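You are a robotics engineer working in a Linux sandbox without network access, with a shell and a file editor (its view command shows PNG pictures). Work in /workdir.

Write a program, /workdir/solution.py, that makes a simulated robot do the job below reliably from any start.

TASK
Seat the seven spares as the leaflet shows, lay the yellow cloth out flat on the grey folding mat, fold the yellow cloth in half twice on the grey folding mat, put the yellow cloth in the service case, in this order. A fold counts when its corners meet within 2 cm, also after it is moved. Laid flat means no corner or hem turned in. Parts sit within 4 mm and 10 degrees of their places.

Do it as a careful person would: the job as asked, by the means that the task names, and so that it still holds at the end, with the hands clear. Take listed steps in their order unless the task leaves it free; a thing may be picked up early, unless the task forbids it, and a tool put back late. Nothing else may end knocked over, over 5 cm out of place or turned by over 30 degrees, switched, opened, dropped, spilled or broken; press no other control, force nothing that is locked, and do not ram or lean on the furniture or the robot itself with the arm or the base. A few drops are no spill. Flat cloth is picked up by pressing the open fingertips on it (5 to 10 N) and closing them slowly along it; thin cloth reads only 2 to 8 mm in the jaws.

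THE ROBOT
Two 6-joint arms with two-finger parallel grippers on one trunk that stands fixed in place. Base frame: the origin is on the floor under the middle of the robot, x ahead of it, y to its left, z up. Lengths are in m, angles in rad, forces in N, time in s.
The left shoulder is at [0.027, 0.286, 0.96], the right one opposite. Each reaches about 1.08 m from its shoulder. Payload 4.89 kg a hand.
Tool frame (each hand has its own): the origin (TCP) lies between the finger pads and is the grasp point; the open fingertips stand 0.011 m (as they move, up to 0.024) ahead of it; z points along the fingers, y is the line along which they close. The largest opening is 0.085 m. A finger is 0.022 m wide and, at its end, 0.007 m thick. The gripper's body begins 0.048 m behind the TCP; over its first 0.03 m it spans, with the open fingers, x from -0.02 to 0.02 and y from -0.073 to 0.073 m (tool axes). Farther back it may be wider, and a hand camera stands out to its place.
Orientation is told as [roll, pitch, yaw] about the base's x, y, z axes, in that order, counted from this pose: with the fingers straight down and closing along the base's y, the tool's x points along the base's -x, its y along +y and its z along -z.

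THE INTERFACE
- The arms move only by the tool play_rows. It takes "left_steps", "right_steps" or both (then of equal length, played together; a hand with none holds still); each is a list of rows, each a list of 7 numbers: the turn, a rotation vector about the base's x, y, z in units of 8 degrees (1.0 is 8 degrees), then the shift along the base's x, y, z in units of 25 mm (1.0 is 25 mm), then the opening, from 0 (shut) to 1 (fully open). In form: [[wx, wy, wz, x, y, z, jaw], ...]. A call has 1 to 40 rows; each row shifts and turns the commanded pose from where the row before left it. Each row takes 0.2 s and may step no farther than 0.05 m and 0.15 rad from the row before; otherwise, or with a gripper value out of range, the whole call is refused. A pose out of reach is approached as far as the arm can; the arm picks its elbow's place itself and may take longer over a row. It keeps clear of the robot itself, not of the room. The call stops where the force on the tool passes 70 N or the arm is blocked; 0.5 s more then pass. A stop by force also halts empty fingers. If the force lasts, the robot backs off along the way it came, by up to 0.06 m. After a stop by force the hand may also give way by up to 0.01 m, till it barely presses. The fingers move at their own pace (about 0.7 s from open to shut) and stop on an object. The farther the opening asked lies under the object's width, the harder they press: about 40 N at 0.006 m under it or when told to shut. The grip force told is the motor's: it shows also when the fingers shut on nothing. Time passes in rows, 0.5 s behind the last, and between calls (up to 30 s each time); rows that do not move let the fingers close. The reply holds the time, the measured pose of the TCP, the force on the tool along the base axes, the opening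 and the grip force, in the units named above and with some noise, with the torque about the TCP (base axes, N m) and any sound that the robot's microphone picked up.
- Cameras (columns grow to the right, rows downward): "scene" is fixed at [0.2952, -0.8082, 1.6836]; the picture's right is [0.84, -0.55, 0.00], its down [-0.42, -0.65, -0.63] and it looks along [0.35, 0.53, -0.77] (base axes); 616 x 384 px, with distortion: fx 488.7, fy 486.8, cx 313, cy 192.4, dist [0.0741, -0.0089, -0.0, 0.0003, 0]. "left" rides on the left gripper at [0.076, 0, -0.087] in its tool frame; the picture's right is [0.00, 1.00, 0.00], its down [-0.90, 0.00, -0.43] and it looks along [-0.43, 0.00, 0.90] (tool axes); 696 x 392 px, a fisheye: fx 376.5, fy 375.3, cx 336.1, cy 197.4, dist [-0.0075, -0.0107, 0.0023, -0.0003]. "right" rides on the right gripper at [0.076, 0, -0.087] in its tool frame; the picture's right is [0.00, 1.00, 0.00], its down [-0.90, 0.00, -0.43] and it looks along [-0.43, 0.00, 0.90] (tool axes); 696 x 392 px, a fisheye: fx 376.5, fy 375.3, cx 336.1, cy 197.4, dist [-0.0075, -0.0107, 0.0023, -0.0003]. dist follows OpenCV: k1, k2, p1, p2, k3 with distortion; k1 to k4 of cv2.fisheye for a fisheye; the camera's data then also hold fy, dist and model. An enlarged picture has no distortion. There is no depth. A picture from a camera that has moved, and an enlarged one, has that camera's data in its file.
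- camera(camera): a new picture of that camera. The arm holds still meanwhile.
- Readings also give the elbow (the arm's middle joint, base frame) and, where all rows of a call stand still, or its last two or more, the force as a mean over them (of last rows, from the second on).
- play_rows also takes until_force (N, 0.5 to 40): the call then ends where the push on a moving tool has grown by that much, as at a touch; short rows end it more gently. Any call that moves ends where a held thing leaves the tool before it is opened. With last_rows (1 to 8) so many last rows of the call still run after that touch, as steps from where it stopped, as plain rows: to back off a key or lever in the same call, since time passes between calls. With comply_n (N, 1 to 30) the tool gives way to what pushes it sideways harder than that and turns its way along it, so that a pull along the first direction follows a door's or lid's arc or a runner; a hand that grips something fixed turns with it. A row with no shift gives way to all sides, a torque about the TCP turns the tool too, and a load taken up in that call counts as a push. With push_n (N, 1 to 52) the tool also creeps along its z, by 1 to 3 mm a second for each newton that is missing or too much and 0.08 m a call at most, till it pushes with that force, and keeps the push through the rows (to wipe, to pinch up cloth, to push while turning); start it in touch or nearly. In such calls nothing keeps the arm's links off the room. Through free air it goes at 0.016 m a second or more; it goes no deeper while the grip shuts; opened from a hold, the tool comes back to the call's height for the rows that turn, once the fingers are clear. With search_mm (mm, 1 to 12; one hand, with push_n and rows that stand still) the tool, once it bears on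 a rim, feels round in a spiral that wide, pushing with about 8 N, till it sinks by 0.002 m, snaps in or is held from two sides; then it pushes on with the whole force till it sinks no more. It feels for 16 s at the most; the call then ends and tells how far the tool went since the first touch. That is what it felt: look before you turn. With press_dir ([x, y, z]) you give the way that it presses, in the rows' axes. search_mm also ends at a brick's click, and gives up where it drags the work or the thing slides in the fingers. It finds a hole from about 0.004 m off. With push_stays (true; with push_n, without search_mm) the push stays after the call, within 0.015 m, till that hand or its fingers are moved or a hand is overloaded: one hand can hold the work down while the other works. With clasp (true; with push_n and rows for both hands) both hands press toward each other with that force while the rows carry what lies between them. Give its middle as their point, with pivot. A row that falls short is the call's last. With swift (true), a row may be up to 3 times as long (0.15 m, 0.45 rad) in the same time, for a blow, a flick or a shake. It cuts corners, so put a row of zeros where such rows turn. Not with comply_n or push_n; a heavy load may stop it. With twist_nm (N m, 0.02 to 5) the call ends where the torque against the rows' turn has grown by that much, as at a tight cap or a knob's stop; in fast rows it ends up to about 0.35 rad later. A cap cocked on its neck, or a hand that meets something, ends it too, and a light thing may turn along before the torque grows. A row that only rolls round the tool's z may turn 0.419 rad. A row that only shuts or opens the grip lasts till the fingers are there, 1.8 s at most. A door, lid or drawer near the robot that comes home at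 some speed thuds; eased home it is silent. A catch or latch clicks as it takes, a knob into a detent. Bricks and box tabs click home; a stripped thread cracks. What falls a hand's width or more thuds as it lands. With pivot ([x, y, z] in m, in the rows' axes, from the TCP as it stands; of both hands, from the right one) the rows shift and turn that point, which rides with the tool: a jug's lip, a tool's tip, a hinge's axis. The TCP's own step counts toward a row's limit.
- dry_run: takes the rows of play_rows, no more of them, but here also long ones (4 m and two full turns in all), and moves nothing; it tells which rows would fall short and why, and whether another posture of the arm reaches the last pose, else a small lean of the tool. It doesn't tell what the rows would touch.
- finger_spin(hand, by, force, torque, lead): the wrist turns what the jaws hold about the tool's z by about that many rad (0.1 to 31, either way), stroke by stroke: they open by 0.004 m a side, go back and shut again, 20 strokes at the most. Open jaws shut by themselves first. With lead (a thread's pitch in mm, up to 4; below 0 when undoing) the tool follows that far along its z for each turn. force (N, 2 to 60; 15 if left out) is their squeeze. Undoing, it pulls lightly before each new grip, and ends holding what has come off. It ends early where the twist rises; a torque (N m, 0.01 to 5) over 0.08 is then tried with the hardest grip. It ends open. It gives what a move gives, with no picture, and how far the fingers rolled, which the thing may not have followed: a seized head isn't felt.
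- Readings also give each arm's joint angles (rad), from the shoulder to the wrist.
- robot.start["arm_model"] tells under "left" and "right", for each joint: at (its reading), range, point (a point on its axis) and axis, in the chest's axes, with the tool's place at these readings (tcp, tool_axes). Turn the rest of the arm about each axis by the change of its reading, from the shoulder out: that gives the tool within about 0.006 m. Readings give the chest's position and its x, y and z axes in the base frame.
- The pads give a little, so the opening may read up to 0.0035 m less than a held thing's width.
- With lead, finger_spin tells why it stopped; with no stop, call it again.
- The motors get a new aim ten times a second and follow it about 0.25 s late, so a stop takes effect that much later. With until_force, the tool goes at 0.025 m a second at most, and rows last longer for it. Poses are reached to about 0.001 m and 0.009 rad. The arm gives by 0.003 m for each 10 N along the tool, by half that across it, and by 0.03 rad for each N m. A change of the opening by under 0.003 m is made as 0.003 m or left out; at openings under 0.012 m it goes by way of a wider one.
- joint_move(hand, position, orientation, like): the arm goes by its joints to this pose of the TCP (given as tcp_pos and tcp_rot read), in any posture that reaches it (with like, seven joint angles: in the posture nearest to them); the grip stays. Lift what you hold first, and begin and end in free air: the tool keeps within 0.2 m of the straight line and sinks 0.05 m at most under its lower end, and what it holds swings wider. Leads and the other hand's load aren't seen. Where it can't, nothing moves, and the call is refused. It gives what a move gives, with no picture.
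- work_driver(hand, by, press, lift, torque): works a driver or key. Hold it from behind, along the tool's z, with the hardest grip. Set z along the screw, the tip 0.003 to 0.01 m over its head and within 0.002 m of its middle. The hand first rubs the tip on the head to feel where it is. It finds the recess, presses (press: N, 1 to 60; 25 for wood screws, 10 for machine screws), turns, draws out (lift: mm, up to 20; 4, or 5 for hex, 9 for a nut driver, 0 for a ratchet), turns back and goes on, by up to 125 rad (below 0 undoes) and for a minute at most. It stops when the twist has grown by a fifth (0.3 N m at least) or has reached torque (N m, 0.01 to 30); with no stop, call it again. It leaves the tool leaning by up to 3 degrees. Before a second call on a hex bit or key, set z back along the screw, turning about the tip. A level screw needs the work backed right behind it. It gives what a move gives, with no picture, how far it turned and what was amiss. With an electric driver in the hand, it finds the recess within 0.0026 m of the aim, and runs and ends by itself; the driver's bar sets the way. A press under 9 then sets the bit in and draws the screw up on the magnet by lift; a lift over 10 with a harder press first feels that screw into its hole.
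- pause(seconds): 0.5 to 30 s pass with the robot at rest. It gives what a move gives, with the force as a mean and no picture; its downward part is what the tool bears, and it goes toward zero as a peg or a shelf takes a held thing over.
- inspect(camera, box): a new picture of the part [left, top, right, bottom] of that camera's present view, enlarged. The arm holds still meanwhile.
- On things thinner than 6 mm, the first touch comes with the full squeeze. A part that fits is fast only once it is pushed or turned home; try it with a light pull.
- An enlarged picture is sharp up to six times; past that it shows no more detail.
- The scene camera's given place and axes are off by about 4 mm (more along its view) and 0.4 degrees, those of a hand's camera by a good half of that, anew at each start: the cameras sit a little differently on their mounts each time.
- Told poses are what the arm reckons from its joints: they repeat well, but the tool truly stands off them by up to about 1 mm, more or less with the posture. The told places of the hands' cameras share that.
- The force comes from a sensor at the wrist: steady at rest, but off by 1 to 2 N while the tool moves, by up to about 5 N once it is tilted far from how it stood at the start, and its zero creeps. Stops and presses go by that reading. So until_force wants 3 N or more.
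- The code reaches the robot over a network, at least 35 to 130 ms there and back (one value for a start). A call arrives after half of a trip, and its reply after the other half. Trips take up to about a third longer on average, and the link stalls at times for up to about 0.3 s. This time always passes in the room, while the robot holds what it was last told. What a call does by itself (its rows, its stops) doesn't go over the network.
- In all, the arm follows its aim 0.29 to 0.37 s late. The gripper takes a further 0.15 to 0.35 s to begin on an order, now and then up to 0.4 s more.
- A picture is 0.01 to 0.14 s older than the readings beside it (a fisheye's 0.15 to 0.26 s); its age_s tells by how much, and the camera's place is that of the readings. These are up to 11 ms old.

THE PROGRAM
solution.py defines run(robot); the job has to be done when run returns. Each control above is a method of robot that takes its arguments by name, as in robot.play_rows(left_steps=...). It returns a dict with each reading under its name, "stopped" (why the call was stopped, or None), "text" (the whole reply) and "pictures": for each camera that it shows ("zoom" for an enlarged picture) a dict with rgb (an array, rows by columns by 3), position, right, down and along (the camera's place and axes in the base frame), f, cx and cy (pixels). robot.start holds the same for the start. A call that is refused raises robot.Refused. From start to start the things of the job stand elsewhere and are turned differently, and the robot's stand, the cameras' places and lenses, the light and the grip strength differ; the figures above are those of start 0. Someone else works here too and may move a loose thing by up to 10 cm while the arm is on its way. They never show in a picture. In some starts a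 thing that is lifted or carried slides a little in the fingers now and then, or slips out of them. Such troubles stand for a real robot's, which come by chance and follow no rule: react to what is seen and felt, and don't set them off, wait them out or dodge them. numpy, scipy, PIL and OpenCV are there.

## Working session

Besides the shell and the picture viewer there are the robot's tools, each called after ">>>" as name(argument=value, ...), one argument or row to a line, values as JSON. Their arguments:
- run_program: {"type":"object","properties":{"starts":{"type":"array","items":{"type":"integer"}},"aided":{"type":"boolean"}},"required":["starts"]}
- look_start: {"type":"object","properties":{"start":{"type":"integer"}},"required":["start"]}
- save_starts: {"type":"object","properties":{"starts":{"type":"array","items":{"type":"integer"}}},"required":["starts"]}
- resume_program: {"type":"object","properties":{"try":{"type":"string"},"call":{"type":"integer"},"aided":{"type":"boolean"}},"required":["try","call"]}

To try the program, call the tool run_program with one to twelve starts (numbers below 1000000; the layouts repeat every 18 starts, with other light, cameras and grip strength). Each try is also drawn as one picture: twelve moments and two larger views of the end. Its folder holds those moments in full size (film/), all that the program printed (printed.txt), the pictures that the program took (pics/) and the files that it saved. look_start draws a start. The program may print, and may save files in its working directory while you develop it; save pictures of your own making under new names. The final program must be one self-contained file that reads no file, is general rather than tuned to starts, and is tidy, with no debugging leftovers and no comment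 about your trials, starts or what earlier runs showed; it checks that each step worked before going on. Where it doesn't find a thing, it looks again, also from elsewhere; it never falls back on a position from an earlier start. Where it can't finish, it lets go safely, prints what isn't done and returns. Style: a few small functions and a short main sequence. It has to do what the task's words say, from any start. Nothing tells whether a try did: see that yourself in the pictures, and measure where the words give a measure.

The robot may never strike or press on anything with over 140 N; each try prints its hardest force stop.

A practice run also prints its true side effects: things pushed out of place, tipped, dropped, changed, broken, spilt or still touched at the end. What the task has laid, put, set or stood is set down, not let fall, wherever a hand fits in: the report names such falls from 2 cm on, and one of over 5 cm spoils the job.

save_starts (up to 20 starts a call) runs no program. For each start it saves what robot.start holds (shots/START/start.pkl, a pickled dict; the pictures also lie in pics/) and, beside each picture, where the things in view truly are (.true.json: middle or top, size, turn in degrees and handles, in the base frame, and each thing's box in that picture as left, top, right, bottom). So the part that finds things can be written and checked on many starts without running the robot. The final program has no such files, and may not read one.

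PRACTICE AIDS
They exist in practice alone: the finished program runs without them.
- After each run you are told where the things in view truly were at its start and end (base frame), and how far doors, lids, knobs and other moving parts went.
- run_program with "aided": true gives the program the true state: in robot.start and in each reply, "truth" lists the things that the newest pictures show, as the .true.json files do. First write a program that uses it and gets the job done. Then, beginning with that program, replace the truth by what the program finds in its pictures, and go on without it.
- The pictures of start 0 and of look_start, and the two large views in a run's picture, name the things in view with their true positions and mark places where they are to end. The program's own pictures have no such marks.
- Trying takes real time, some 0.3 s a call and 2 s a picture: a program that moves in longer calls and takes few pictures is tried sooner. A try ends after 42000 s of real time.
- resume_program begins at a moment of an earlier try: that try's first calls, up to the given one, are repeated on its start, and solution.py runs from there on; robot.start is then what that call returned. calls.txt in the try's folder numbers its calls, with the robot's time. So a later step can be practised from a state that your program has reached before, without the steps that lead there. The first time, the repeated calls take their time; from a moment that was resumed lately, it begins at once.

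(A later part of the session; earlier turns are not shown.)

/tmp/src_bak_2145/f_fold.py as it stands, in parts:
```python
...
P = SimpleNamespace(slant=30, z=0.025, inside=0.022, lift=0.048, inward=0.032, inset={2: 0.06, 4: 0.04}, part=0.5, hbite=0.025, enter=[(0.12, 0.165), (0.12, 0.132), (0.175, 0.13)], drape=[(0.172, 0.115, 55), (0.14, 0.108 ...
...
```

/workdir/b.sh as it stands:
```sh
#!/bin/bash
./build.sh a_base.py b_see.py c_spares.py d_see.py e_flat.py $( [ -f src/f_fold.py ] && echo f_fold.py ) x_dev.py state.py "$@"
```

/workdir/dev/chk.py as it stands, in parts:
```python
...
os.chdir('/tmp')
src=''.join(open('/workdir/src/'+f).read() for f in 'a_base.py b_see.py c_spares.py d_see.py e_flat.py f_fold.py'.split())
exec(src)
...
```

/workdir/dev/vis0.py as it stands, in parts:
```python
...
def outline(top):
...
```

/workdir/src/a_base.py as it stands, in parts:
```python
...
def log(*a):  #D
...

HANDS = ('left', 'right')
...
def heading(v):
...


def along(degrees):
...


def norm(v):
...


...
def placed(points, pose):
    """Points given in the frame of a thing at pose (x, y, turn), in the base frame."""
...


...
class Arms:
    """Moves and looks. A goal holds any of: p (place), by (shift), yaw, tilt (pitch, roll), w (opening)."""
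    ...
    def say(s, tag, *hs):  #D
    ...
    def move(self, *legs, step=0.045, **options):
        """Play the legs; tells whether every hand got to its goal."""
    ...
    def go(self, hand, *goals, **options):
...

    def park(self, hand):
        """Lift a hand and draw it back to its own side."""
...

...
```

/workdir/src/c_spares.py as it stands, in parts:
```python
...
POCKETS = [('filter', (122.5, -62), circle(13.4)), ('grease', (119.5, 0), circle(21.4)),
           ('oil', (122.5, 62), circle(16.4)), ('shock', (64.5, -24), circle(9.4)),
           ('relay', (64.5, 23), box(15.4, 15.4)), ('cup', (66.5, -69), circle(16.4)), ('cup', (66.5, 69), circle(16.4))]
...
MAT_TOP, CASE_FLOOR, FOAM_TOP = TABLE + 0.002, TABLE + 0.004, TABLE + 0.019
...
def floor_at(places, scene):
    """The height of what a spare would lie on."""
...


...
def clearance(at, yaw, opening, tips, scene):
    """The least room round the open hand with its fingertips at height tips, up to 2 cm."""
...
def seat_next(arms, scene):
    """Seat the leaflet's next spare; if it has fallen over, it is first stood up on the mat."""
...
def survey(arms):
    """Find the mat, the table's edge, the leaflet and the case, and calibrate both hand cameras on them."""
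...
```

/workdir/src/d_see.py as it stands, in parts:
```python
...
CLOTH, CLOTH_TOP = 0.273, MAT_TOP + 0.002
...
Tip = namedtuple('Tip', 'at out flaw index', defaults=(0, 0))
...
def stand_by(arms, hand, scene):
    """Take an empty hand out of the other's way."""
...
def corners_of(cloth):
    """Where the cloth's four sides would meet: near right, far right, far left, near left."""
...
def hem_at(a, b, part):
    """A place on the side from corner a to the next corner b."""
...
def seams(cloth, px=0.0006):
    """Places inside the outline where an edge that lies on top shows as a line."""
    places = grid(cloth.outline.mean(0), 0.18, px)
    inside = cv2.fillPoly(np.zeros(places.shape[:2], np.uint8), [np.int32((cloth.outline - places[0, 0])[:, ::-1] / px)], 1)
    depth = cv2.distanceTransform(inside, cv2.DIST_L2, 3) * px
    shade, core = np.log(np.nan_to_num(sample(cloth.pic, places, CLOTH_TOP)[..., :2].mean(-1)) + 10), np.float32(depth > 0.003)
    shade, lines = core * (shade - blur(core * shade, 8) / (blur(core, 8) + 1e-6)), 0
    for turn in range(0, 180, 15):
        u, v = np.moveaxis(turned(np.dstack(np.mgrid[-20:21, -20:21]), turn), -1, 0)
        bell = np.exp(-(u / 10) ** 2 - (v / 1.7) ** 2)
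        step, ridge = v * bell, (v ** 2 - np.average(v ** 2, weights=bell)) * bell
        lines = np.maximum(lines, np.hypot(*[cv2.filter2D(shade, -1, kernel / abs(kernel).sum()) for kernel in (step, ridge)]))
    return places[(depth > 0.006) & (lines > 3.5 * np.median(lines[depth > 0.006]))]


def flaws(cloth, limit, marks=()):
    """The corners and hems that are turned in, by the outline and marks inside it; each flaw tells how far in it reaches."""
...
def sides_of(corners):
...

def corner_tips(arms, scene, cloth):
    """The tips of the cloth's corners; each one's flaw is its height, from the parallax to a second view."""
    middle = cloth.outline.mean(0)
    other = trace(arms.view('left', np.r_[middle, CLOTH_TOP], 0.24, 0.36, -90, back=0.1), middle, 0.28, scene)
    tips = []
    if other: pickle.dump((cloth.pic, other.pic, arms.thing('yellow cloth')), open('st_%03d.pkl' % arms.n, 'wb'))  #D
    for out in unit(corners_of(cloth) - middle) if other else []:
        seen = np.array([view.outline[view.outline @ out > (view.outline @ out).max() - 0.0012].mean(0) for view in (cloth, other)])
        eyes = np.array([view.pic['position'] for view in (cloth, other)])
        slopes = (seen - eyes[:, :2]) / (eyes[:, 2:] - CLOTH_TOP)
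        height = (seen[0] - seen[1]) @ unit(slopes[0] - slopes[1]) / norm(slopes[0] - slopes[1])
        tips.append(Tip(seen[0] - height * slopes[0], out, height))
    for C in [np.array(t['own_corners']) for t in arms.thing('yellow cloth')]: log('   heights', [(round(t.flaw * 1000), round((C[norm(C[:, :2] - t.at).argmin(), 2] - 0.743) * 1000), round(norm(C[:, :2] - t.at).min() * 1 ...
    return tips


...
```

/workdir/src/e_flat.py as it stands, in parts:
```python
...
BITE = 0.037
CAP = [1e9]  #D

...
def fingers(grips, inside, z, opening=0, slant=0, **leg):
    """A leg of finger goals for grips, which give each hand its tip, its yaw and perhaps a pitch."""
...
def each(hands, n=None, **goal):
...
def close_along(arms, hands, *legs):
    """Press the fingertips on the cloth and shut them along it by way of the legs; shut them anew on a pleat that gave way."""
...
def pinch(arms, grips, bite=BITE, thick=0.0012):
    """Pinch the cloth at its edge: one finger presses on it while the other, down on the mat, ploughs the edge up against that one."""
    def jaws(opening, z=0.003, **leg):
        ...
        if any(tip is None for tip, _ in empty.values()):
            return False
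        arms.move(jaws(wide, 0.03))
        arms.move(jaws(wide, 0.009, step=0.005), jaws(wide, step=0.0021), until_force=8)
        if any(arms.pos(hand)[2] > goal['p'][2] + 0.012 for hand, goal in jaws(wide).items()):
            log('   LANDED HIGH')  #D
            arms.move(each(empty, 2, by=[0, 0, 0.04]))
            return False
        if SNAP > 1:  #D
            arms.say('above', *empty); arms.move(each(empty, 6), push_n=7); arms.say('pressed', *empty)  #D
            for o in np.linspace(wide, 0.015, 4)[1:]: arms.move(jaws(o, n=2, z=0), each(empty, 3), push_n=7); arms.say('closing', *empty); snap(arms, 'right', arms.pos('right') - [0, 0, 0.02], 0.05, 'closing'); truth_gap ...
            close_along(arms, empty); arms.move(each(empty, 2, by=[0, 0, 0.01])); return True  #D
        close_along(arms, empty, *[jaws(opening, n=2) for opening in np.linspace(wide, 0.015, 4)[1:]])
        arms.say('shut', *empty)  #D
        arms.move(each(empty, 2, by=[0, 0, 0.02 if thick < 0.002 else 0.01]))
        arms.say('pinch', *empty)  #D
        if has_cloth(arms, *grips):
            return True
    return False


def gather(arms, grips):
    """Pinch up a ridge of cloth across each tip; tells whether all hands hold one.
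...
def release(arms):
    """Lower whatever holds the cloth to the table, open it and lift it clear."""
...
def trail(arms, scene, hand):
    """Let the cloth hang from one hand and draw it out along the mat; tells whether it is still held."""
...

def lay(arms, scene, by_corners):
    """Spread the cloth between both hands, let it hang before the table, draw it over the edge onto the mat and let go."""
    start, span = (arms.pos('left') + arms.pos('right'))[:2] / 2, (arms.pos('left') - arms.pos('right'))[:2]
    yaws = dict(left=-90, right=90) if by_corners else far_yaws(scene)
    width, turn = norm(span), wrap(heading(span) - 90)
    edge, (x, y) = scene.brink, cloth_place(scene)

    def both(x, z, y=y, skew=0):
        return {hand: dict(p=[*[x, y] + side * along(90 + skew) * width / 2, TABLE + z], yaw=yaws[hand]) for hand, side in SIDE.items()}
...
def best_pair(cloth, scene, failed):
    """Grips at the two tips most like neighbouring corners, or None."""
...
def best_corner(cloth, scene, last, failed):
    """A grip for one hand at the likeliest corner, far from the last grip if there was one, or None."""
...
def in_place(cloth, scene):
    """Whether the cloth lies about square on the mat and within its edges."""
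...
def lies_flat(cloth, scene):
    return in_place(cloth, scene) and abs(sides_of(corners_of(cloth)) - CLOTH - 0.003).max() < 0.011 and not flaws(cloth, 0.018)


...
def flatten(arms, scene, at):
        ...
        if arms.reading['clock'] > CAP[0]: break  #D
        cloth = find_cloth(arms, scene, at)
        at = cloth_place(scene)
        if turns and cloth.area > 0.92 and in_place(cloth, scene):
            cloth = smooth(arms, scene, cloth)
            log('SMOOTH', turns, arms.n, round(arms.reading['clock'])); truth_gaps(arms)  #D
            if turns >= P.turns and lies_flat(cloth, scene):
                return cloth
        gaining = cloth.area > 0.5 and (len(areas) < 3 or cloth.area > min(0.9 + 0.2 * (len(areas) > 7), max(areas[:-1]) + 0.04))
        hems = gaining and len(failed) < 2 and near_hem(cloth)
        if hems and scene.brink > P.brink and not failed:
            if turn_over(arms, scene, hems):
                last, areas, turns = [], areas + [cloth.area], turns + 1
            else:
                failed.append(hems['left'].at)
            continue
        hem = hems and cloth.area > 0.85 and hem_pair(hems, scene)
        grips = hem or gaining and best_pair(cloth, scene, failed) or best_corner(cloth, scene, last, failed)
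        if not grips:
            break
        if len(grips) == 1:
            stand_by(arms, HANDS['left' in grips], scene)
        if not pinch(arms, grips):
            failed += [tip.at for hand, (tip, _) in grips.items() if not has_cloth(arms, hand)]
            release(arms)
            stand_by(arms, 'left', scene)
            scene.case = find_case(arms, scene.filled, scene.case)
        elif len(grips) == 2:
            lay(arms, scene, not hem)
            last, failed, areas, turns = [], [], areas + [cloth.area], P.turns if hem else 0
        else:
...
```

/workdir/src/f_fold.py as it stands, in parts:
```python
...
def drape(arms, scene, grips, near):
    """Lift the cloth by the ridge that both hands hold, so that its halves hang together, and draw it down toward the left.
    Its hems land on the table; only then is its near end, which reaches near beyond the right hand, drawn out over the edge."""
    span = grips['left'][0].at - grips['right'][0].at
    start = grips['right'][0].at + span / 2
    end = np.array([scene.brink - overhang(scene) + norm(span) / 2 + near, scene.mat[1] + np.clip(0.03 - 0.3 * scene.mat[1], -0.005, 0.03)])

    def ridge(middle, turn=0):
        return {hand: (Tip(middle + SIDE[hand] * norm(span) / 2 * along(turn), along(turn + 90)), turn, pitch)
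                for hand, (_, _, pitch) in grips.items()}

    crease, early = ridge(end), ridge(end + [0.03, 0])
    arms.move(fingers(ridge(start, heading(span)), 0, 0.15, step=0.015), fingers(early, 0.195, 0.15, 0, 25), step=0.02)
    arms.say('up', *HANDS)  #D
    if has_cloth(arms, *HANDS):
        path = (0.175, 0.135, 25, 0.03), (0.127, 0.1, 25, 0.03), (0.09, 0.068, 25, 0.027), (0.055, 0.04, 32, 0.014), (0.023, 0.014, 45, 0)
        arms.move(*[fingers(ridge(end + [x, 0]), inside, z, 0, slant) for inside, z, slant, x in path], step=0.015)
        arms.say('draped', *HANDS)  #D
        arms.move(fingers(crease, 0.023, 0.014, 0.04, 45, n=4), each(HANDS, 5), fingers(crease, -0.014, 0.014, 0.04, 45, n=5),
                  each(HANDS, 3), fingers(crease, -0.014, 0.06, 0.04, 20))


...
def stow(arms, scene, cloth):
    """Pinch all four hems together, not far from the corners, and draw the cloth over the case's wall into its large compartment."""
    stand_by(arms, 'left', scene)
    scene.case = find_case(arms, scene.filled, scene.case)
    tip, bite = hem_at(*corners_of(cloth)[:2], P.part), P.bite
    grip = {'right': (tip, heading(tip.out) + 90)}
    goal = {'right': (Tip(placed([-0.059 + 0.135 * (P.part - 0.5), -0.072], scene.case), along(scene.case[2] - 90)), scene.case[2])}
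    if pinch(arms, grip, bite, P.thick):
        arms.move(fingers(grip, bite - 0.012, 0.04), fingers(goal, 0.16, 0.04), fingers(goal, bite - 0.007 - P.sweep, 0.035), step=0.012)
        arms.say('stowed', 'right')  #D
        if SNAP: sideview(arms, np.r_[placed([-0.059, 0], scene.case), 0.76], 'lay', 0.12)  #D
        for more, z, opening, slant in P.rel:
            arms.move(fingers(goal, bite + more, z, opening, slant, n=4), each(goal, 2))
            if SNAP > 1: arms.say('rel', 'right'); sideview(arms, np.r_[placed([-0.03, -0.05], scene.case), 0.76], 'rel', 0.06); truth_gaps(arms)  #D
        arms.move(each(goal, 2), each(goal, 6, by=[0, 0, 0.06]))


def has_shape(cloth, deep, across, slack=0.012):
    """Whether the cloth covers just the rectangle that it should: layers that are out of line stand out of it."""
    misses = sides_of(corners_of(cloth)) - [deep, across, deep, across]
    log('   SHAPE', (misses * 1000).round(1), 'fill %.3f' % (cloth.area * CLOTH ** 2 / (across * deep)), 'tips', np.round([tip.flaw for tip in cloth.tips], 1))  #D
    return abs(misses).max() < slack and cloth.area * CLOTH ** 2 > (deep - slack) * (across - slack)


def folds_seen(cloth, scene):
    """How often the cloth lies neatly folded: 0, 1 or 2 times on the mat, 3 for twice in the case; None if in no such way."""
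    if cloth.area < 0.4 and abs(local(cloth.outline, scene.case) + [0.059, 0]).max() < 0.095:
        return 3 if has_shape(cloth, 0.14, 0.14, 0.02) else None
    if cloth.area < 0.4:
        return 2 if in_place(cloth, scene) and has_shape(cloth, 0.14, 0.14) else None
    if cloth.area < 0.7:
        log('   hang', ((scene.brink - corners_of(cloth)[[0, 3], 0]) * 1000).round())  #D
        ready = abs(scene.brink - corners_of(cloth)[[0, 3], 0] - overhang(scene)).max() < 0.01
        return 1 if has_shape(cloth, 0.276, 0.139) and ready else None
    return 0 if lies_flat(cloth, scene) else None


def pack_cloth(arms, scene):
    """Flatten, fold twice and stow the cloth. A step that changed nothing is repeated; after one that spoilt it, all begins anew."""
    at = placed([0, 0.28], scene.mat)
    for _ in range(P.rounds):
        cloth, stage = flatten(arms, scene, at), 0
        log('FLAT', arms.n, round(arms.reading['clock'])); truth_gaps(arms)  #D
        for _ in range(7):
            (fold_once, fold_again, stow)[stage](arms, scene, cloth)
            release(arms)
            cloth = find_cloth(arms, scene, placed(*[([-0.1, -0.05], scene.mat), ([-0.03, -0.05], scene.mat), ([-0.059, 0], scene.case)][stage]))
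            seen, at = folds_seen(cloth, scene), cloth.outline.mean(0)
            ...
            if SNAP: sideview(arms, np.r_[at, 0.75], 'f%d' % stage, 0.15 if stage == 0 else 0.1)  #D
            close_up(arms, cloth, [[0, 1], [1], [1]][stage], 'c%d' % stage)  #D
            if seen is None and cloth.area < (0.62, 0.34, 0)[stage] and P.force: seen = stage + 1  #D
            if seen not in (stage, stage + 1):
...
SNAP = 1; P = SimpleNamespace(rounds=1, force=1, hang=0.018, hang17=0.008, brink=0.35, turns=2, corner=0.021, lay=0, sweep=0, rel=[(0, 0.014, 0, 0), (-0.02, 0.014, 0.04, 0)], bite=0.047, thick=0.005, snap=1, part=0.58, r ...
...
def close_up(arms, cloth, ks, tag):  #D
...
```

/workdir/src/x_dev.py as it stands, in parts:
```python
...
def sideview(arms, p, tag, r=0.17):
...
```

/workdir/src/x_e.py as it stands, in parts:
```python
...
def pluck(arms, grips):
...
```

```bash
cd /workdir && cp -r src /tmp/src_bak_0600 && python3 - <<'EOF'
import re
def sub(f,a,b,n=1):
    s=open('src/'+f).read(); assert s.count(a)>=1,(f,a); open('src/'+f,'w').write(s.replace(a,b) if n==0 else s.replace(a,b,n))
sub('d_see.py',"(lines > 3.5 * np.median(lines[depth > 0.006]))]","(lines > max(0.012, 3.5 * np.median(lines[depth > 0.006])))]")
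sub('d_see.py','''def corner_tips(''','''def clean_corners(cloth):
    """Whether the outline comes to one sharp tip at each of the four corners."""
    return all(any(tip.flaw < 3 and norm(tip.at - corner) < 0.011 for tip in cloth.tips) for corner in corners_of(cloth))


def corner_tips(''')
sub('e_flat.py',"""    return in_place(cloth, scene) and abs(sides_of(corners_of(cloth)) - CLOTH - 0.003).max() < 0.011 and not flaws(cloth, 0.018)
""","""    whole = abs(sides_of(corners_of(cloth)) - CLOTH - 0.003).max() < 0.011
    return whole and in_place(cloth, scene) and clean_corners(cloth) and not flaws(cloth, 0.018)
""")
sub('e_flat.py',"gaining = cloth.area > 0.5 and","gaining = cloth.area > 0.55 and")
sub('e_flat.py','''        grips = hem or gaining and best_pair(cloth, scene, failed) or best_corner(cloth, scene, last, failed)
        if not grips:
            break
''','''        grips = hem or gaining and best_pair(cloth, scene, failed) or best_corner(cloth, scene, last, failed)
        if not grips or floor_at(cloth.outline.mean(0), scene) > MAT_TOP:
            pluck(arms, scene, cloth, failed)
            last, failed, areas, turns = [], [], [0], 0
            continue
''')
sub('e_flat.py','''def lay(arms''','''def pluck(arms, scene, cloth):
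    """Where no corner can be got at, pinch the cloth up farther inside, lift it clear and draw it out along the mat."""
    def room(at):
        return min(clearance(at, 0, 0.042, MAT_TOP, scene), cv2.pointPolygonTest(np.float32(cloth.outline), tuple(at), True))

    at = max((cloth.outline[::15] + cloth.outline.mean(0)) / 2, key=room)
    hand = 'left' if at[1] > scene.mat[1] - 0.1 else 'right'
    stand_by(arms, HANDS[hand == 'left'], scene)
    log('   pluck', hand, at, room(at))  #D
    if room(at) > 0.003 and gather(arms, {hand: (Tip(at, along(90)), 0)}):
        arms.go(hand, dict(by=[0, 0, 0.2]), step=0.02)
        trail(arms, scene, hand)
    release(arms)


def lay(arms''')
sub('e_flat.py',"pluck(arms, scene, cloth, failed)","pluck(arms, scene, cloth)")
s=open('src/e_flat.py').read()
a=s.index("        if SNAP > 1:  #D"); b=s.index("        close_along(arms, empty, *[jaws(opening, n=2)")
open('src/e_flat.py','w').write(s[:a]+s[b:])
sub('f_fold.py',"ridge(end + [0.03, 0])","ridge(end + [P.shift, 0])")
sub('f_fold.py',"path = (0.175, 0.135, 25, 0.03), (0.127, 0.1, 25, 0.03), (0.09, 0.068, 25, 0.027), (0.055, 0.04, 32, 0.014), (0.023, 0.014, 45, 0)","path = (0.175, 0.135, 25, P.shift), (0.127, 0.1, 25, P.shift), (0.09, 0.068, 25, P.shift), (0.055, 0.04, 32, 0.8 * P.shift), (0.023, 0.014, 45, 0)")
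s=open('src/f_fold.py').read()
a=s.index("    tip, bite = hem_at(*corners_of(cloth)[:2], P.part)"); b=s.index("def has_shape")
s=s[:a]+'''    tip, bite = hem_at(*corners_of(cloth)[:2], 0.58), P.bite
    grip = {'right': (tip, heading(tip.out) + 90)}
    goal = {'right': (Tip(placed([-0.048, -0.069], scene.case), along(scene.case[2] - 90)), scene.case[2])}
    if pinch(arms, grip, bite, 0.005):
        arms.move(fingers(grip, bite - 0.012, 0.04), fingers(goal, 0.16, 0.04), fingers(goal, bite - 0.012, 0.035), step=0.012)
        arms.say('stowed', 'right')  #D
        if SNAP: sideview(arms, np.r_[placed([-0.059, 0], scene.case), 0.76], 'lay', 0.12)  #D
        for less, z, opening in (0.01, 0.022, 0), (0.003, 0.01, 0), (0.03, 0.01, 0.04):
            arms.move(fingers(goal, bite - less, z, opening, -25, n=4), each(goal, 2))
        arms.move(each(goal, 2), each(goal, 6, by=[0, 0, 0.06]))


'''+s[b:]
s=s.replace("return 2 if in_place(cloth, scene) and has_shape(cloth, 0.14, 0.14) else None","return 2 if in_place(cloth, scene) and has_shape(cloth, 0.14, 0.14) and len(seams(cloth)) < 1500 else None")
s=s.replace("return 1 if has_shape(cloth, 0.276, 0.139) and ready else None","return 1 if has_shape(cloth, 0.276, 0.139) and clean_corners(cloth) and ready else None")
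s=re.sub(r"SNAP = 1; P = .*","SNAP = 1; P = SimpleNamespace(rounds=3, force=0, hang=0.018, hang17=0.008, brink=0.35, turns=2, corner=0.021, lay=0, bite=0.052, snap=1, raised=0.005, crease=0.022, short=0.021, shift=0.014)  #D",s)
s=s.replace("            close_up(arms, cloth, [[0, 1], [1], [1]][stage], 'c%d' % stage)  #D\n","")
s=s.replace("'tips', np.round([tip.flaw for tip in cloth.tips], 1))","'tips', np.round([tip.flaw for tip in cloth.tips], 1), 'seams', len(seams(cloth)))")
open('src/f_fold.py','w').write(s)
EOF
sed -n '/^def floor_at/,/^def examine/p' src/c_spares.py
cat > src/g_main.py <<'EOF'


# ---------------------------------------------------------------- the job

def clear_away(arms):
    """Set down whatever is still held and take both hands clear."""
    release(arms)
    for hand in HANDS:
        arms.park(hand)


def run(robot):
    arms, left_to_do = Arms(robot), 'the spares and the cloth'
    try:
        scene = survey(arms)
        pickle.dump((scene.mat, scene.leaflet, scene.case, arms.mount), open('scene.pkl', 'wb'))  #D
        while scene.filled < len(POCKETS):
            seat_next(arms, scene)
        left_to_do = 'the cloth'
        pack_cloth(arms, scene)
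        print('Done: the spares are seated and the folded cloth is in the case.')
    except (Unfinished, robot.Refused) as trouble:
        print(f'Not done: {left_to_do} ({trouble}).')
        log('not done', trouble)  #D
    except Exception:  #D
        import traceback; log(traceback.format_exc()); print('BUG')  #D
    clear_away(arms)
EOF
```

```text
def floor_at(places, scene):
    """The height of what a spare would lie on."""
    x, y = np.moveaxis(local(places, scene.case), -1, 0)
    in_case, on_mat = (abs(x) < 0.152) & (abs(y) < 0.096), abs(local(places, scene.mat)).max(-1) < 0.178
    return np.select([in_case & (x > 0.035), in_case, on_mat], [FOAM_TOP, CASE_FLOOR, MAT_TOP], TABLE)


def off_limits(places, scene):
    """Where no loose spare can be: the leaflet, which has pictures of them, and the pockets already filled."""
    x, y = np.moveaxis(local(places, scene.leaflet), -1, 0)
    filled = [norm(places - pocket(k, scene.case)[:2]) < 0.012 for k in range(scene.filled)]
    return np.any([(x > -0.008) & (abs(y) < 0.228 + np.clip(x, 0, 0.06)), *filled], 0)


def turns_of(name, state, step):
    return np.arange(0, 360 if state == 'lying' else 90 if name == 'relay' else 1, step)


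def spot_spares(arms, scene, mid, names, fallen=False):
    """Likely places of the named spares, best first, from three views round mid; fallen also seeks toppled ones."""
    pics = [arms.view('right', np.r_[mid + [dx, dy], TABLE], 0.27, 0.38, yaw, 5)
            for dx, dy, yaw in ((0.04, 0.05, 55), (-0.04, 0, 0), (0.04, -0.02, -55))]
    pickle.dump((pics, mid, scene.case, names, arms.truth), open('fs_%03d.pkl' % arms.n, 'wb'))  #D
    half, px = (0.27, 0.0015) if fallen else (0.36, 0.0012)
    places = grid(mid, half, px)
    floors = floor_at(places, scene)
    on_table = match(pics, [(0, circle(30), 'green', 1)], mid, half, px)[0] > 0.3
    free = (on_table | fallen & (floors > TABLE)) & ~off_limits(places, scene)
    scores = {name: np.max([match(pics, marks, mid, half, px, turns_of(*kind, 15), floor).max(0) * (abs(floors - floor) < 0.01)
                            for kind, marks in LOOKS.items() if kind[0] == name and (fallen or kind[1] == 'upright')
                            for floor in (TABLE, FOAM_TOP)[:1 + fallen]], 0) for name in set(names)}
    found, names = [], list(names)
    while names:
        name = max(names, key=lambda name: (scores[name] * free).max())
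        best = np.unravel_index((scores[name] * free).argmax(), free.shape)
        log('   spare', name, scores[name][best].round(2), places[best])  #D
        if (scores[name] * free)[best] > (0.3 if fallen else 0.4):
            found.append(Spare(name, np.r_[places[best], 0]))
            free &= norm(places - places[best]) > 0.025
        names.remove(name)
    return found


def filter_heading(pics, pose, floor):
    """Where a lying filter's top points: only at its foot a groove dims the end of the yellow paper."""
    strip = placed(np.dstack(np.meshgrid(np.arange(-0.021, 0.021, 0.0001), np.linspace(-0.003, 0.003, 20))), pose)
    vote = 0
    for pic in pics:
        yellow = np.nan_to_num(sample(pic, strip, floor + 0.0235).mean(0) @ [1, 0, -1])
        paper = yellow[yellow >= 0.3 * np.median(yellow)]
        vote += paper[-10:-2].mean() / paper[-30:-15].mean() - paper[2:10].mean() / paper[15:30].mean()
    log('   filter vote', vote)  #D
    return pose[2] + 180 * (vote < 0)


def examine(arms, scene, name, at):
```

```bash
cd /workdir && sed -i 's/^CAP = \[1e9\]  #D/CAP = [1500]  #D/' src/e_flat.py && ./b.sh g_main.py
```

```text
1697 solution.py
```

>>> run_program(
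  starts=[127,129,132,134,136,137,139,141,142,143,146,153],
  aided=true,
)

```text
start 127: the program ran to its end; ended at 1614 s after 847 calls; force stops 0; side effects: none; picture: runs/133_start127/film.png
truly, at the start (base frame, m): oil bottle middle [0.94, -0.318, 0.782], turned -106.0 degrees; grease pot middle [0.653, -0.298, 0.762], turned 153.0 degrees; filter cartridge middle [0.619, -0.382, 0.764], turned -80.0 degrees; spare relay middle [0.674, -0.489, 0.762], turned -115.0 degrees; shock absorber middle [0.721, -0.434, 0.77], turned 25.0 degrees; suction cup middle [0.855, -0.425, 0.761], turned -136.0 degrees; suction cup middle [0.769, -0.311, 0.761], turned -42.0 degrees; yellow cloth middle [0.759, 0.424, 0.756], its own corners [[0.757, 0.506, 0.741], [0.727, 0.438, 0.742], [0.779, 0.29, 0.743], [0.815, 0.422, 0.741]], 22% lying open; grey folding mat top [0.788, 0.143, 0.742], turned -90.0 degrees; case top [0.711, -0.15, 0.744], turned -90.0 degrees; service case middle [0.77, -0.15, 0.752], turned -90.0 degrees
truly, at the end (base frame, m): oil bottle middle [0.892, -0.089, 0.786], turned -165.0 degrees; grease pot middle [0.89, -0.152, 0.766], turned 173.0 degrees; filter cartridge middle [0.892, -0.213, 0.769], turned -80.0 degrees; spare relay middle [0.834, -0.126, 0.766], turned 0.0 degrees; shock absorber middle [0.833, -0.174, 0.774], turned 25.0 degrees; suction cup middle [0.835, -0.22, 0.765], turned 173.0 degrees; suction cup middle [0.836, -0.082, 0.765], turned -104.0 degrees; yellow cloth middle [0.782, 0.159, 0.744], its own corners [[0.655, 0.3, 0.743], [0.917, 0.278, 0.753], [0.912, 0.021, 0.753], [0.642, 0.031, 0.749]], 99% lying open; grey folding mat top [0.788, 0.143, 0.742], turned -90.0 degrees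; case top [0.711, -0.15, 0.744], turned -90.0 degrees
Not done: the cloth (the cloth could not be laid flat).

start 129: the program ran to its end; ended at 1497 s after 757 calls; force stops 0; side effects: none; picture: runs/133_start129/film.png
truly, at the start (base frame, m): oil bottle middle [0.897, -0.367, 0.782], turned -72.0 degrees; grease pot middle [0.801, -0.446, 0.762], turned -34.0 degrees; filter cartridge middle [0.823, -0.366, 0.764], turned 146.0 degrees; spare relay middle [0.675, -0.388, 0.762], turned -39.0 degrees; shock absorber middle [0.879, -0.519, 0.77], turned 53.0 degrees; suction cup middle [0.674, -0.519, 0.761], turned -158.0 degrees; suction cup middle [0.975, -0.363, 0.761], turned 104.0 degrees; yellow cloth middle [0.827, 0.387, 0.758], its own corners [[0.81, 0.461, 0.741], [0.803, 0.382, 0.743], [0.812, 0.254, 0.743], [0.818, 0.41, 0.8]], 20% lying open; grey folding mat top [0.788, 0.093, 0.742], turned -90.0 degrees; case top [0.711, -0.2, 0.744], turned -90.0 degrees; service case middle [0.77, -0.2, 0.752], turned -90.0 degrees
truly, at the end (base frame, m): oil bottle middle [0.892, -0.137, 0.786], turned -133.0 degrees; grease pot middle [0.889, -0.2, 0.766], turned -83.0 degrees; filter cartridge middle [0.892, -0.262, 0.769], turned 146.0 degrees; spare relay middle [0.834, -0.178, 0.766], turned -90.0 degrees; shock absorber middle [0.834, -0.224, 0.774], turned 53.0 degrees; suction cup middle [0.836, -0.131, 0.765], turned 137.0 degrees; suction cup middle [0.835, -0.268, 0.765], turned 25.0 degrees; yellow cloth middle [0.709, -0.205, 0.749], its own corners [[0.77, -0.267, 0.745], [0.762, -0.277, 0.751], [0.775, -0.268, 0.753], [0.77, -0.269, 0.746]], 27% lying open; grey folding mat top [0.788, 0.093, 0.742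], turned -90.0 degrees; case top [0.711, -0.2, 0.744], turned -90.0 degrees
Done: the spares are seated and the folded cloth is in the case.

start 132: the program ran to its end; ended at 970 s after 522 calls; force stops 0; side effects: none; picture: runs/133_start132/film.png
truly, at the start (base frame, m): oil bottle middle [0.673, -0.433, 0.782], turned -173.0 degrees; grease pot middle [0.718, -0.503, 0.762], turned -128.0 degrees; filter cartridge middle [0.587, -0.608, 0.764], turned 53.0 degrees; spare relay middle [0.827, -0.57, 0.762], turned -104.0 degrees; shock absorber middle [0.548, -0.555, 0.77], turned 123.0 degrees; suction cup middle [0.577, -0.484, 0.761], turned 6.0 degrees; suction cup middle [0.79, -0.458, 0.761], turned -117.0 degrees; yellow cloth middle [0.728, 0.305, 0.753], its own corners [[0.756, 0.38, 0.741], [0.698, 0.302, 0.741], [0.668, 0.191, 0.741], [0.647, 0.298, 0.766]], 24% lying open; grey folding mat top [0.738, -0.007, 0.742], turned -90.0 degrees; case top [0.661, -0.3, 0.744], turned -90.0 degrees; service case middle [0.72, -0.3, 0.752], turned -90.0 degrees
truly, at the end (base frame, m): oil bottle middle [0.842, -0.239, 0.786], turned 128.0 degrees; grease pot middle [0.84, -0.3, 0.766], turned -168.0 degrees; filter cartridge middle [0.842, -0.362, 0.769], turned 63.0 degrees; spare relay middle [0.784, -0.277, 0.766], turned 180.0 degrees; shock absorber middle [0.783, -0.324, 0.774], turned 125.0 degrees; suction cup middle [0.786, -0.369, 0.765], turned -75.0 degrees; suction cup middle [0.786, -0.231, 0.765], turned -176.0 degrees; yellow cloth middle [0.658, -0.306, 0.75], its own corners [[0.725, -0.368, 0.753], [0.718, -0.367, 0.751], [0.718, -0.369, 0.749], [0.713, -0.372, 0.749]], 26% lying open; grey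 folding mat top [0.738, -0.007, 0.742], turned -90.0 degrees; case top [0.661, -0.3, 0.744], turned -90.0 degrees
Done: the spares are seated and the folded cloth is in the case.

start 134: the program ran to its end; ended at 1527 s after 772 calls; force stops 0; side effects: none; picture: runs/133_start134/film.png
truly, at the start (base frame, m): oil bottle middle [0.915, -0.437, 0.782], turned -35.0 degrees; grease pot middle [0.866, -0.615, 0.762], turned 156.0 degrees; filter cartridge middle [0.664, -0.47, 0.764], turned -76.0 degrees; spare relay middle [0.787, -0.508, 0.762], turned 1.0 degrees; shock absorber middle [0.716, -0.5, 0.77], turned 161.0 degrees; suction cup middle [0.672, -0.546, 0.761], turned 86.0 degrees; suction cup middle [0.764, -0.58, 0.761], turned 141.0 degrees; yellow cloth middle [0.816, 0.244, 0.756], its own corners [[0.833, 0.31, 0.741], [0.793, 0.242, 0.742], [0.776, 0.12, 0.749], [0.844, 0.247, 0.774]], 20% lying open; grey folding mat top [0.788, -0.007, 0.742], turned -90.0 degrees; case top [0.711, -0.3, 0.744], turned -90.0 degrees; service case middle [0.77, -0.3, 0.752], turned -90.0 degrees
truly, at the end (base frame, m): oil bottle middle [0.891, -0.24, 0.786], turned -96.0 degrees; grease pot middle [0.889, -0.301, 0.766], turned 106.0 degrees; filter cartridge middle [0.892, -0.363, 0.768], turned -106.0 degrees; spare relay middle [0.834, -0.279, 0.766], turned -90.0 degrees; shock absorber middle [0.835, -0.326, 0.774], turned 162.0 degrees; suction cup middle [0.836, -0.371, 0.765], turned 6.0 degrees; suction cup middle [0.836, -0.232, 0.765], turned 81.0 degrees; yellow cloth middle [0.708, -0.304, 0.751], its own corners [[0.77, -0.363, 0.748], [0.762, -0.364, 0.751], [0.774, -0.359, 0.749], [0.761, -0.37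, 0.755]], 25% lying open; grey folding mat top [0.788, -0.007, 0.742], turned -90.0 degrees; case top [0.711, -0.301, 0.744], turned -90.0 degrees
Done: the spares are seated and the folded cloth is in the case.

start 136: the program ran to its end; ended at 1524 s after 823 calls; force stops 0; side effects: none; picture: runs/133_start136/film.png
truly, at the start (base frame, m): oil bottle middle [0.764, -0.508, 0.782], turned 168.0 degrees; grease pot middle [0.708, -0.406, 0.762], turned 177.0 degrees; filter cartridge middle [0.862, -0.275, 0.764], turned -8.0 degrees; spare relay middle [0.506, -0.426, 0.762], turned 57.0 degrees; shock absorber middle [0.662, -0.48, 0.77], turned -15.0 degrees; suction cup middle [0.529, -0.496, 0.761], turned -21.0 degrees; suction cup middle [0.713, -0.599, 0.761], turned -133.0 degrees; yellow cloth middle [0.73, 0.33, 0.758], its own corners [[0.724, 0.414, 0.741], [0.71, 0.339, 0.742], [0.743, 0.205, 0.743], [0.643, 0.31, 0.741]], 29% lying open; grey folding mat top [0.688, 0.043, 0.742], turned -90.0 degrees; case top [0.611, -0.25, 0.744], turned -90.0 degrees; service case middle [0.67, -0.25, 0.752], turned -90.0 degrees; leaflet middle [1.009, -0.176, 0.873], turned -85.0 degrees
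truly, at the end (base frame, m): oil bottle middle [0.792, -0.187, 0.786], turned 107.0 degrees; grease pot middle [0.788, -0.25, 0.766], turned 127.0 degrees; filter cartridge middle [0.792, -0.312, 0.769], turned -9.0 degrees; spare relay middle [0.734, -0.227, 0.766], turned -90.0 degrees; shock absorber middle [0.733, -0.274, 0.774], turned -13.0 degrees; suction cup middle [0.735, -0.318, 0.765], turned -101.0 degrees; suction cup middle [0.736, -0.181, 0.765], turned 171.0 degrees; yellow cloth middle [0.693, 0.042, 0.744], its own corners [[0.55, 0.168, 0.75], [0.824, 0.185, 0.743], [0.832, -0.083, 0.764], [0.579, -0.097, 0.756]], 98% lying open; grey folding mat top [0.688, 0.043, 0.742], turned -90.0 degrees; case top [0.611, -0.25, 0.744], turned -90.0 degrees
Not done: the cloth (the cloth could not be laid flat).

start 137: the program ran to its end; ended at 1612 s after 811 calls; force stops 0; side effects: none; picture: runs/133_start137/film.png
truly, at the start (base frame, m): oil bottle middle [0.803, -0.432, 0.782], turned 118.0 degrees; grease pot middle [0.537, -0.457, 0.762], turned 60.0 degrees; filter cartridge middle [0.811, -0.483, 0.764], turned -111.0 degrees; spare relay middle [0.727, -0.472, 0.762], turned 104.0 degrees; shock absorber middle [0.649, -0.605, 0.77], turned 89.0 degrees; suction cup middle [0.751, -0.568, 0.761], turned -89.0 degrees; suction cup middle [0.665, -0.525, 0.761], turned -108.0 degrees; yellow cloth middle [0.686, 0.376, 0.754], its own corners [[0.705, 0.445, 0.741], [0.659, 0.373, 0.741], [0.62, 0.259, 0.741], [0.605, 0.367, 0.758]], 25% lying open; grey folding mat top [0.688, 0.043, 0.742], turned -90.0 degrees; case top [0.611, -0.25, 0.744], turned -90.0 degrees; service case middle [0.67, -0.25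, 0.752], turned -90.0 degrees
truly, at the end (base frame, m): oil bottle middle [0.791, -0.187, 0.786], turned 58.0 degrees; grease pot middle [0.788, -0.249, 0.766], turned 10.0 degrees; filter cartridge middle [0.792, -0.312, 0.768], turned -61.0 degrees; spare relay middle [0.735, -0.226, 0.766], turned 0.0 degrees; shock absorber middle [0.733, -0.274, 0.774], turned 88.0 degrees; suction cup middle [0.737, -0.18, 0.765], turned -150.0 degrees; suction cup middle [0.736, -0.319, 0.765], turned 172.0 degrees; yellow cloth middle [0.678, 0.051, 0.744], its own corners [[0.808, -0.08, 0.756], [0.802, 0.175, 0.752], [0.539, 0.184, 0.743], [0.548, -0.088, 0.746]], 100% lying open; grey folding mat top [0.688, 0.043, 0.742], turned -90.0 degrees; case top [0.611, -0.25, 0.744], turned -90.0 degrees
Not done: the cloth (the cloth could not be laid flat).

start 139: the program ran to its end; ended at 1522 s after 797 calls; force stops 0; side effects: none; picture: runs/133_start139/film.png
truly, at the start (base frame, m): oil bottle middle [0.629, -0.302, 0.782], turned 110.0 degrees; grease pot middle [0.757, -0.445, 0.762], turned -88.0 degrees; filter cartridge middle [0.938, -0.156, 0.764], turned -129.0 degrees; spare relay middle [0.847, -0.306, 0.762], turned -53.0 degrees; shock absorber middle [0.693, -0.402, 0.77], turned -120.0 degrees; suction cup middle [0.921, -0.241, 0.761], turned -131.0 degrees; suction cup middle [0.77, -0.298, 0.761], turned 11.0 degrees; yellow cloth middle [0.667, 0.476, 0.757], its own corners [[0.698, 0.539, 0.741], [0.663, 0.471, 0.741], [0.618, 0.352, 0.748], [0.591, 0.523, 0.741]], 27% lying open; grey folding mat top [0.738, 0.193, 0.742], turned -90.0 degrees; case top [0.661, -0.1, 0.744], turned -90.0 degrees; service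 case middle [0.72, -0.1, 0.752], turned -90.0 degrees
truly, at the end (base frame, m): oil bottle middle [0.841, -0.037, 0.786], turned 49.0 degrees; grease pot middle [0.838, -0.098, 0.766], turned -138.0 degrees; filter cartridge middle [0.843, -0.162, 0.769], turned -129.0 degrees; spare relay middle [0.785, -0.077, 0.766], turned -180.0 degrees; shock absorber middle [0.783, -0.124, 0.774], turned -120.0 degrees; suction cup middle [0.786, -0.168, 0.765], turned 148.0 degrees; suction cup middle [0.786, -0.031, 0.765], turned -49.0 degrees; yellow cloth middle [0.771, 0.139, 0.748], its own corners [[0.632, 0.024, 0.744], [0.849, 0.057, 0.759], [0.864, 0.298, 0.745], [0.792, 0.079, 0.747]], 46% lying open; grey folding mat top [0.738, 0.193, 0.742], turned -90.0 degrees; case top [0.661, -0.1, 0.744], turned -90.0 degrees
Not done: the cloth (the cloth could not be laid flat).

start 141: the program ran to its end; ended at 846 s after 476 calls; force stops 0; side effects: none; picture: runs/133_start141/film.png
truly, at the start (base frame, m): oil bottle middle [0.71, -0.474, 0.782], turned 166.0 degrees; grease pot middle [0.831, -0.489, 0.762], turned 71.0 degrees; filter cartridge middle [0.586, -0.5, 0.764], turned -41.0 degrees; spare relay middle [0.639, -0.533, 0.762], turned -82.0 degrees; shock absorber middle [0.861, -0.587, 0.77], turned 22.0 degrees; suction cup middle [0.515, -0.566, 0.761], turned 69.0 degrees; suction cup middle [0.702, -0.641, 0.761], turned 84.0 degrees; yellow cloth middle [0.691, 0.24, 0.758], its own corners [[0.68, 0.316, 0.741], [0.675, 0.236, 0.741], [0.702, 0.107, 0.743], [0.612, 0.228, 0.741]], 24% lying open; grey folding mat top [0.688, -0.007, 0.742], turned -90.0 degrees; case top [0.611, -0.3, 0.744], turned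 -90.0 degrees
truly, at the end (base frame, m): oil bottle middle [0.791, -0.24, 0.786], turned 104.0 degrees; grease pot middle [0.788, -0.301, 0.766], turned 20.0 degrees; filter cartridge middle [0.792, -0.363, 0.769], turned -41.0 degrees; spare relay middle [0.734, -0.279, 0.766], turned 180.0 degrees; shock absorber middle [0.733, -0.325, 0.774], turned 21.0 degrees; suction cup middle [0.737, -0.371, 0.765], turned -13.0 degrees; suction cup middle [0.735, -0.233, 0.765], turned 24.0 degrees; yellow cloth middle [0.61, -0.302, 0.751], its own corners [[0.671, -0.368, 0.75], [0.665, -0.363, 0.753], [0.674, -0.362, 0.77], [0.666, -0.363, 0.772]], 25% lying open; grey folding mat top [0.688, -0.007, 0.742], turned -90.0 degrees; case top [0.611, -0.301, 0.744], turned -90.0 degrees
Done: the spares are seated and the folded cloth is in the case.

start 142: the program ran to its end; ended at 1512 s after 770 calls; force stops 0; side effects: none; picture: runs/133_start142/film.png
truly, at the start (base frame, m): oil bottle middle [0.754, -0.432, 0.782], turned -143.0 degrees; grease pot middle [0.824, -0.38, 0.762], turned 177.0 degrees; filter cartridge middle [0.637, -0.333, 0.764], turned -78.0 degrees; spare relay middle [0.693, -0.33, 0.762], turned -74.0 degrees; shock absorber middle [0.846, -0.465, 0.77], turned -45.0 degrees; suction cup middle [0.656, -0.427, 0.761], turned 129.0 degrees; suction cup middle [0.949, -0.363, 0.761], turned 12.0 degrees; yellow cloth middle [0.826, 0.31, 0.759], its own corners [[0.852, 0.401, 0.741], [0.829, 0.318, 0.741], [0.781, 0.179, 0.743], [0.742, 0.338, 0.741]], 28% lying open; grey folding mat top [0.788, 0.093, 0.742], turned -90.0 degrees; case top [0.711, -0.2, 0.744], turned -90.0 degrees; service case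 middle [0.77, -0.2, 0.752], turned -90.0 degrees
truly, at the end (base frame, m): oil bottle middle [0.893, -0.138, 0.786], turned 158.0 degrees; grease pot middle [0.89, -0.2, 0.766], turned 128.0 degrees; filter cartridge middle [0.892, -0.262, 0.768], turned -78.0 degrees; spare relay middle [0.835, -0.178, 0.766], turned -90.0 degrees; shock absorber middle [0.833, -0.223, 0.774], turned -45.0 degrees; suction cup middle [0.836, -0.269, 0.765], turned 49.0 degrees; suction cup middle [0.836, -0.131, 0.765], turned -47.0 degrees; yellow cloth middle [0.783, 0.089, 0.744], its own corners [[0.926, -0.036, 0.754], [0.913, 0.232, 0.746], [0.64, 0.218, 0.743], [0.66, -0.05, 0.743]], 100% lying open; grey folding mat top [0.788, 0.093, 0.742], turned -90.0 degrees; case top [0.711, -0.2, 0.744], turned -90.0 degrees
Not done: the cloth (the cloth could not be laid flat).

start 143: the program ran to its end; ended at 1568 s after 817 calls; force stops 0; side effects: none; picture: runs/133_start143/film.png
truly, at the start (base frame, m): oil bottle middle [0.477, -0.294, 0.782], turned -4.0 degrees; grease pot middle [0.381, -0.353, 0.762], turned -58.0 degrees; filter cartridge middle [0.485, -0.496, 0.764], turned 82.0 degrees; spare relay middle [0.562, -0.474, 0.762], turned 3.0 degrees; shock absorber middle [0.65, -0.379, 0.77], turned -166.0 degrees; suction cup middle [0.568, -0.39, 0.761], turned 111.0 degrees; suction cup middle [0.623, -0.282, 0.761], turned -71.0 degrees; yellow cloth middle [0.442, 0.478, 0.756], its own corners [[0.406, 0.552, 0.741], [0.406, 0.464, 0.743], [0.455, 0.348, 0.741], [0.505, 0.466, 0.747]], 23% lying open; grey folding mat top [0.488, 0.143, 0.742], turned -90.0 degrees; case top [0.411, -0.15, 0.744], turned -90.0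 degrees; service case middle [0.47, -0.15, 0.752], turned -90.0 degrees; leaflet middle [0.81, -0.159, 0.873], turned -91.0 degrees
truly, at the end (base frame, m): oil bottle middle [0.591, -0.089, 0.786], turned -65.0 degrees; grease pot middle [0.588, -0.15, 0.766], turned -110.0 degrees; filter cartridge middle [0.592, -0.213, 0.769], turned 82.0 degrees; spare relay middle [0.534, -0.127, 0.766], turned 90.0 degrees; shock absorber middle [0.534, -0.175, 0.774], turned -167.0 degrees; suction cup middle [0.536, -0.082, 0.765], turned 55.0 degrees; suction cup middle [0.535, -0.219, 0.765], turned -91.0 degrees; yellow cloth middle [0.47, 0.009, 0.753], its own corners [[0.366, 0.0, 0.743], [0.466, -0.053, 0.759], [0.648, -0.016, 0.76], [0.449, -0.007, 0.746]], 41% lying open; grey folding mat top [0.488, 0.143, 0.742], turned -90.0 degrees; case top [0.411, -0.15, 0.744], turned -90.0 degrees
Not done: the cloth (the cloth could not be laid flat).

start 146: the program ran to its end; ended at 819 s after 454 calls; force stops 0; side effects: none; picture: runs/133_start146/film.png
truly, at the start (base frame, m): oil bottle middle [0.721, -0.407, 0.782], turned 119.0 degrees; grease pot middle [0.813, -0.306, 0.762], turned 61.0 degrees; filter cartridge middle [0.666, -0.455, 0.764], turned -89.0 degrees; spare relay middle [0.461, -0.425, 0.762], turned 104.0 degrees; shock absorber middle [0.487, -0.337, 0.77], turned 34.0 degrees; suction cup middle [0.615, -0.368, 0.761], turned 58.0 degrees; suction cup middle [0.552, -0.362, 0.761], turned -19.0 degrees; yellow cloth middle [0.602, 0.428, 0.756], its own corners [[0.614, 0.514, 0.741], [0.58, 0.437, 0.741], [0.576, 0.295, 0.743], [0.517, 0.453, 0.744]], 29% lying open; grey folding mat top [0.638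, 0.143, 0.742], turned -90.0 degrees; case top [0.561, -0.15, 0.744], turned -90.0 degrees; service case middle [0.62, -0.15, 0.752], turned -90.0 degrees
truly, at the end (base frame, m): oil bottle middle [0.742, -0.087, 0.786], turned 59.0 degrees; grease pot middle [0.738, -0.148, 0.766], turned -8.0 degrees; filter cartridge middle [0.742, -0.21, 0.768], turned -89.0 degrees; spare relay middle [0.684, -0.127, 0.766], turned 1.0 degrees; shock absorber middle [0.684, -0.174, 0.774], turned 34.0 degrees; suction cup middle [0.687, -0.218, 0.765], turned -22.0 degrees; suction cup middle [0.687, -0.08, 0.765], turned -80.0 degrees; yellow cloth middle [0.561, -0.162, 0.751], its own corners [[0.619, -0.22, 0.781], [0.613, -0.226, 0.745], [0.616, -0.221, 0.767], [0.623, -0.221, 0.774]], 25% lying open; grey folding mat top [0.638, 0.143, 0.742], turned -90.0 degrees; case top [0.561, -0.15, 0.744], turned -90.0 degrees
Done: the spares are seated and the folded cloth is in the case.

start 153: the program ran to its end; ended at 995 s after 547 calls; force stops 0; side effects: none; picture: runs/133_start153/film.png
truly, at the start (base frame, m): oil bottle middle [0.596, -0.418, 0.782], turned -74.0 degrees; grease pot middle [0.727, -0.577, 0.762], turned 83.0 degrees; filter cartridge middle [0.535, -0.46, 0.764], turned -36.0 degrees; spare relay middle [0.771, -0.384, 0.762], turned -3.0 degrees; shock absorber middle [0.689, -0.383, 0.77], turned -36.0 degrees; suction cup middle [0.827, -0.437, 0.761], turned 128.0 degrees; suction cup middle [0.541, -0.405, 0.761], turned -92.0 degrees; yellow cloth middle [0.605, 0.3, 0.759], its own corners [[0.656, 0.361, 0.741], [0.65, 0.301, 0.741], [0.52, 0.244, 0.741], [0.649, 0.259, 0.741]], 24% lying open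; grey folding mat top [0.688, 0.043, 0.742], turned -90.0 degrees; case top [0.611, -0.25, 0.744], turned -90.0 degrees; service case middle [0.67, -0.25, 0.752], turned -90.0 degrees
truly, at the end (base frame, m): oil bottle middle [0.792, -0.189, 0.786], turned -134.0 degrees; grease pot middle [0.788, -0.251, 0.766], turned 35.0 degrees; filter cartridge middle [0.792, -0.312, 0.768], turned -76.0 degrees; spare relay middle [0.734, -0.227, 0.766], turned 0.0 degrees; shock absorber middle [0.733, -0.275, 0.774], turned -35.0 degrees; suction cup middle [0.736, -0.182, 0.765], turned 68.0 degrees; suction cup middle [0.735, -0.32, 0.765], turned -172.0 degrees; yellow cloth middle [0.611, -0.26, 0.751], its own corners [[0.663, -0.329, 0.749], [0.67, -0.318, 0.745], [0.67, -0.329, 0.758], [0.67, -0.326, 0.748]], 25% lying open; grey folding mat top [0.688, 0.043, 0.742], turned -90.0 degrees; case top [0.611, -0.25, 0.744], turned -90.0 degrees
Done: the spares are seated and the folded cloth is in the case.
```

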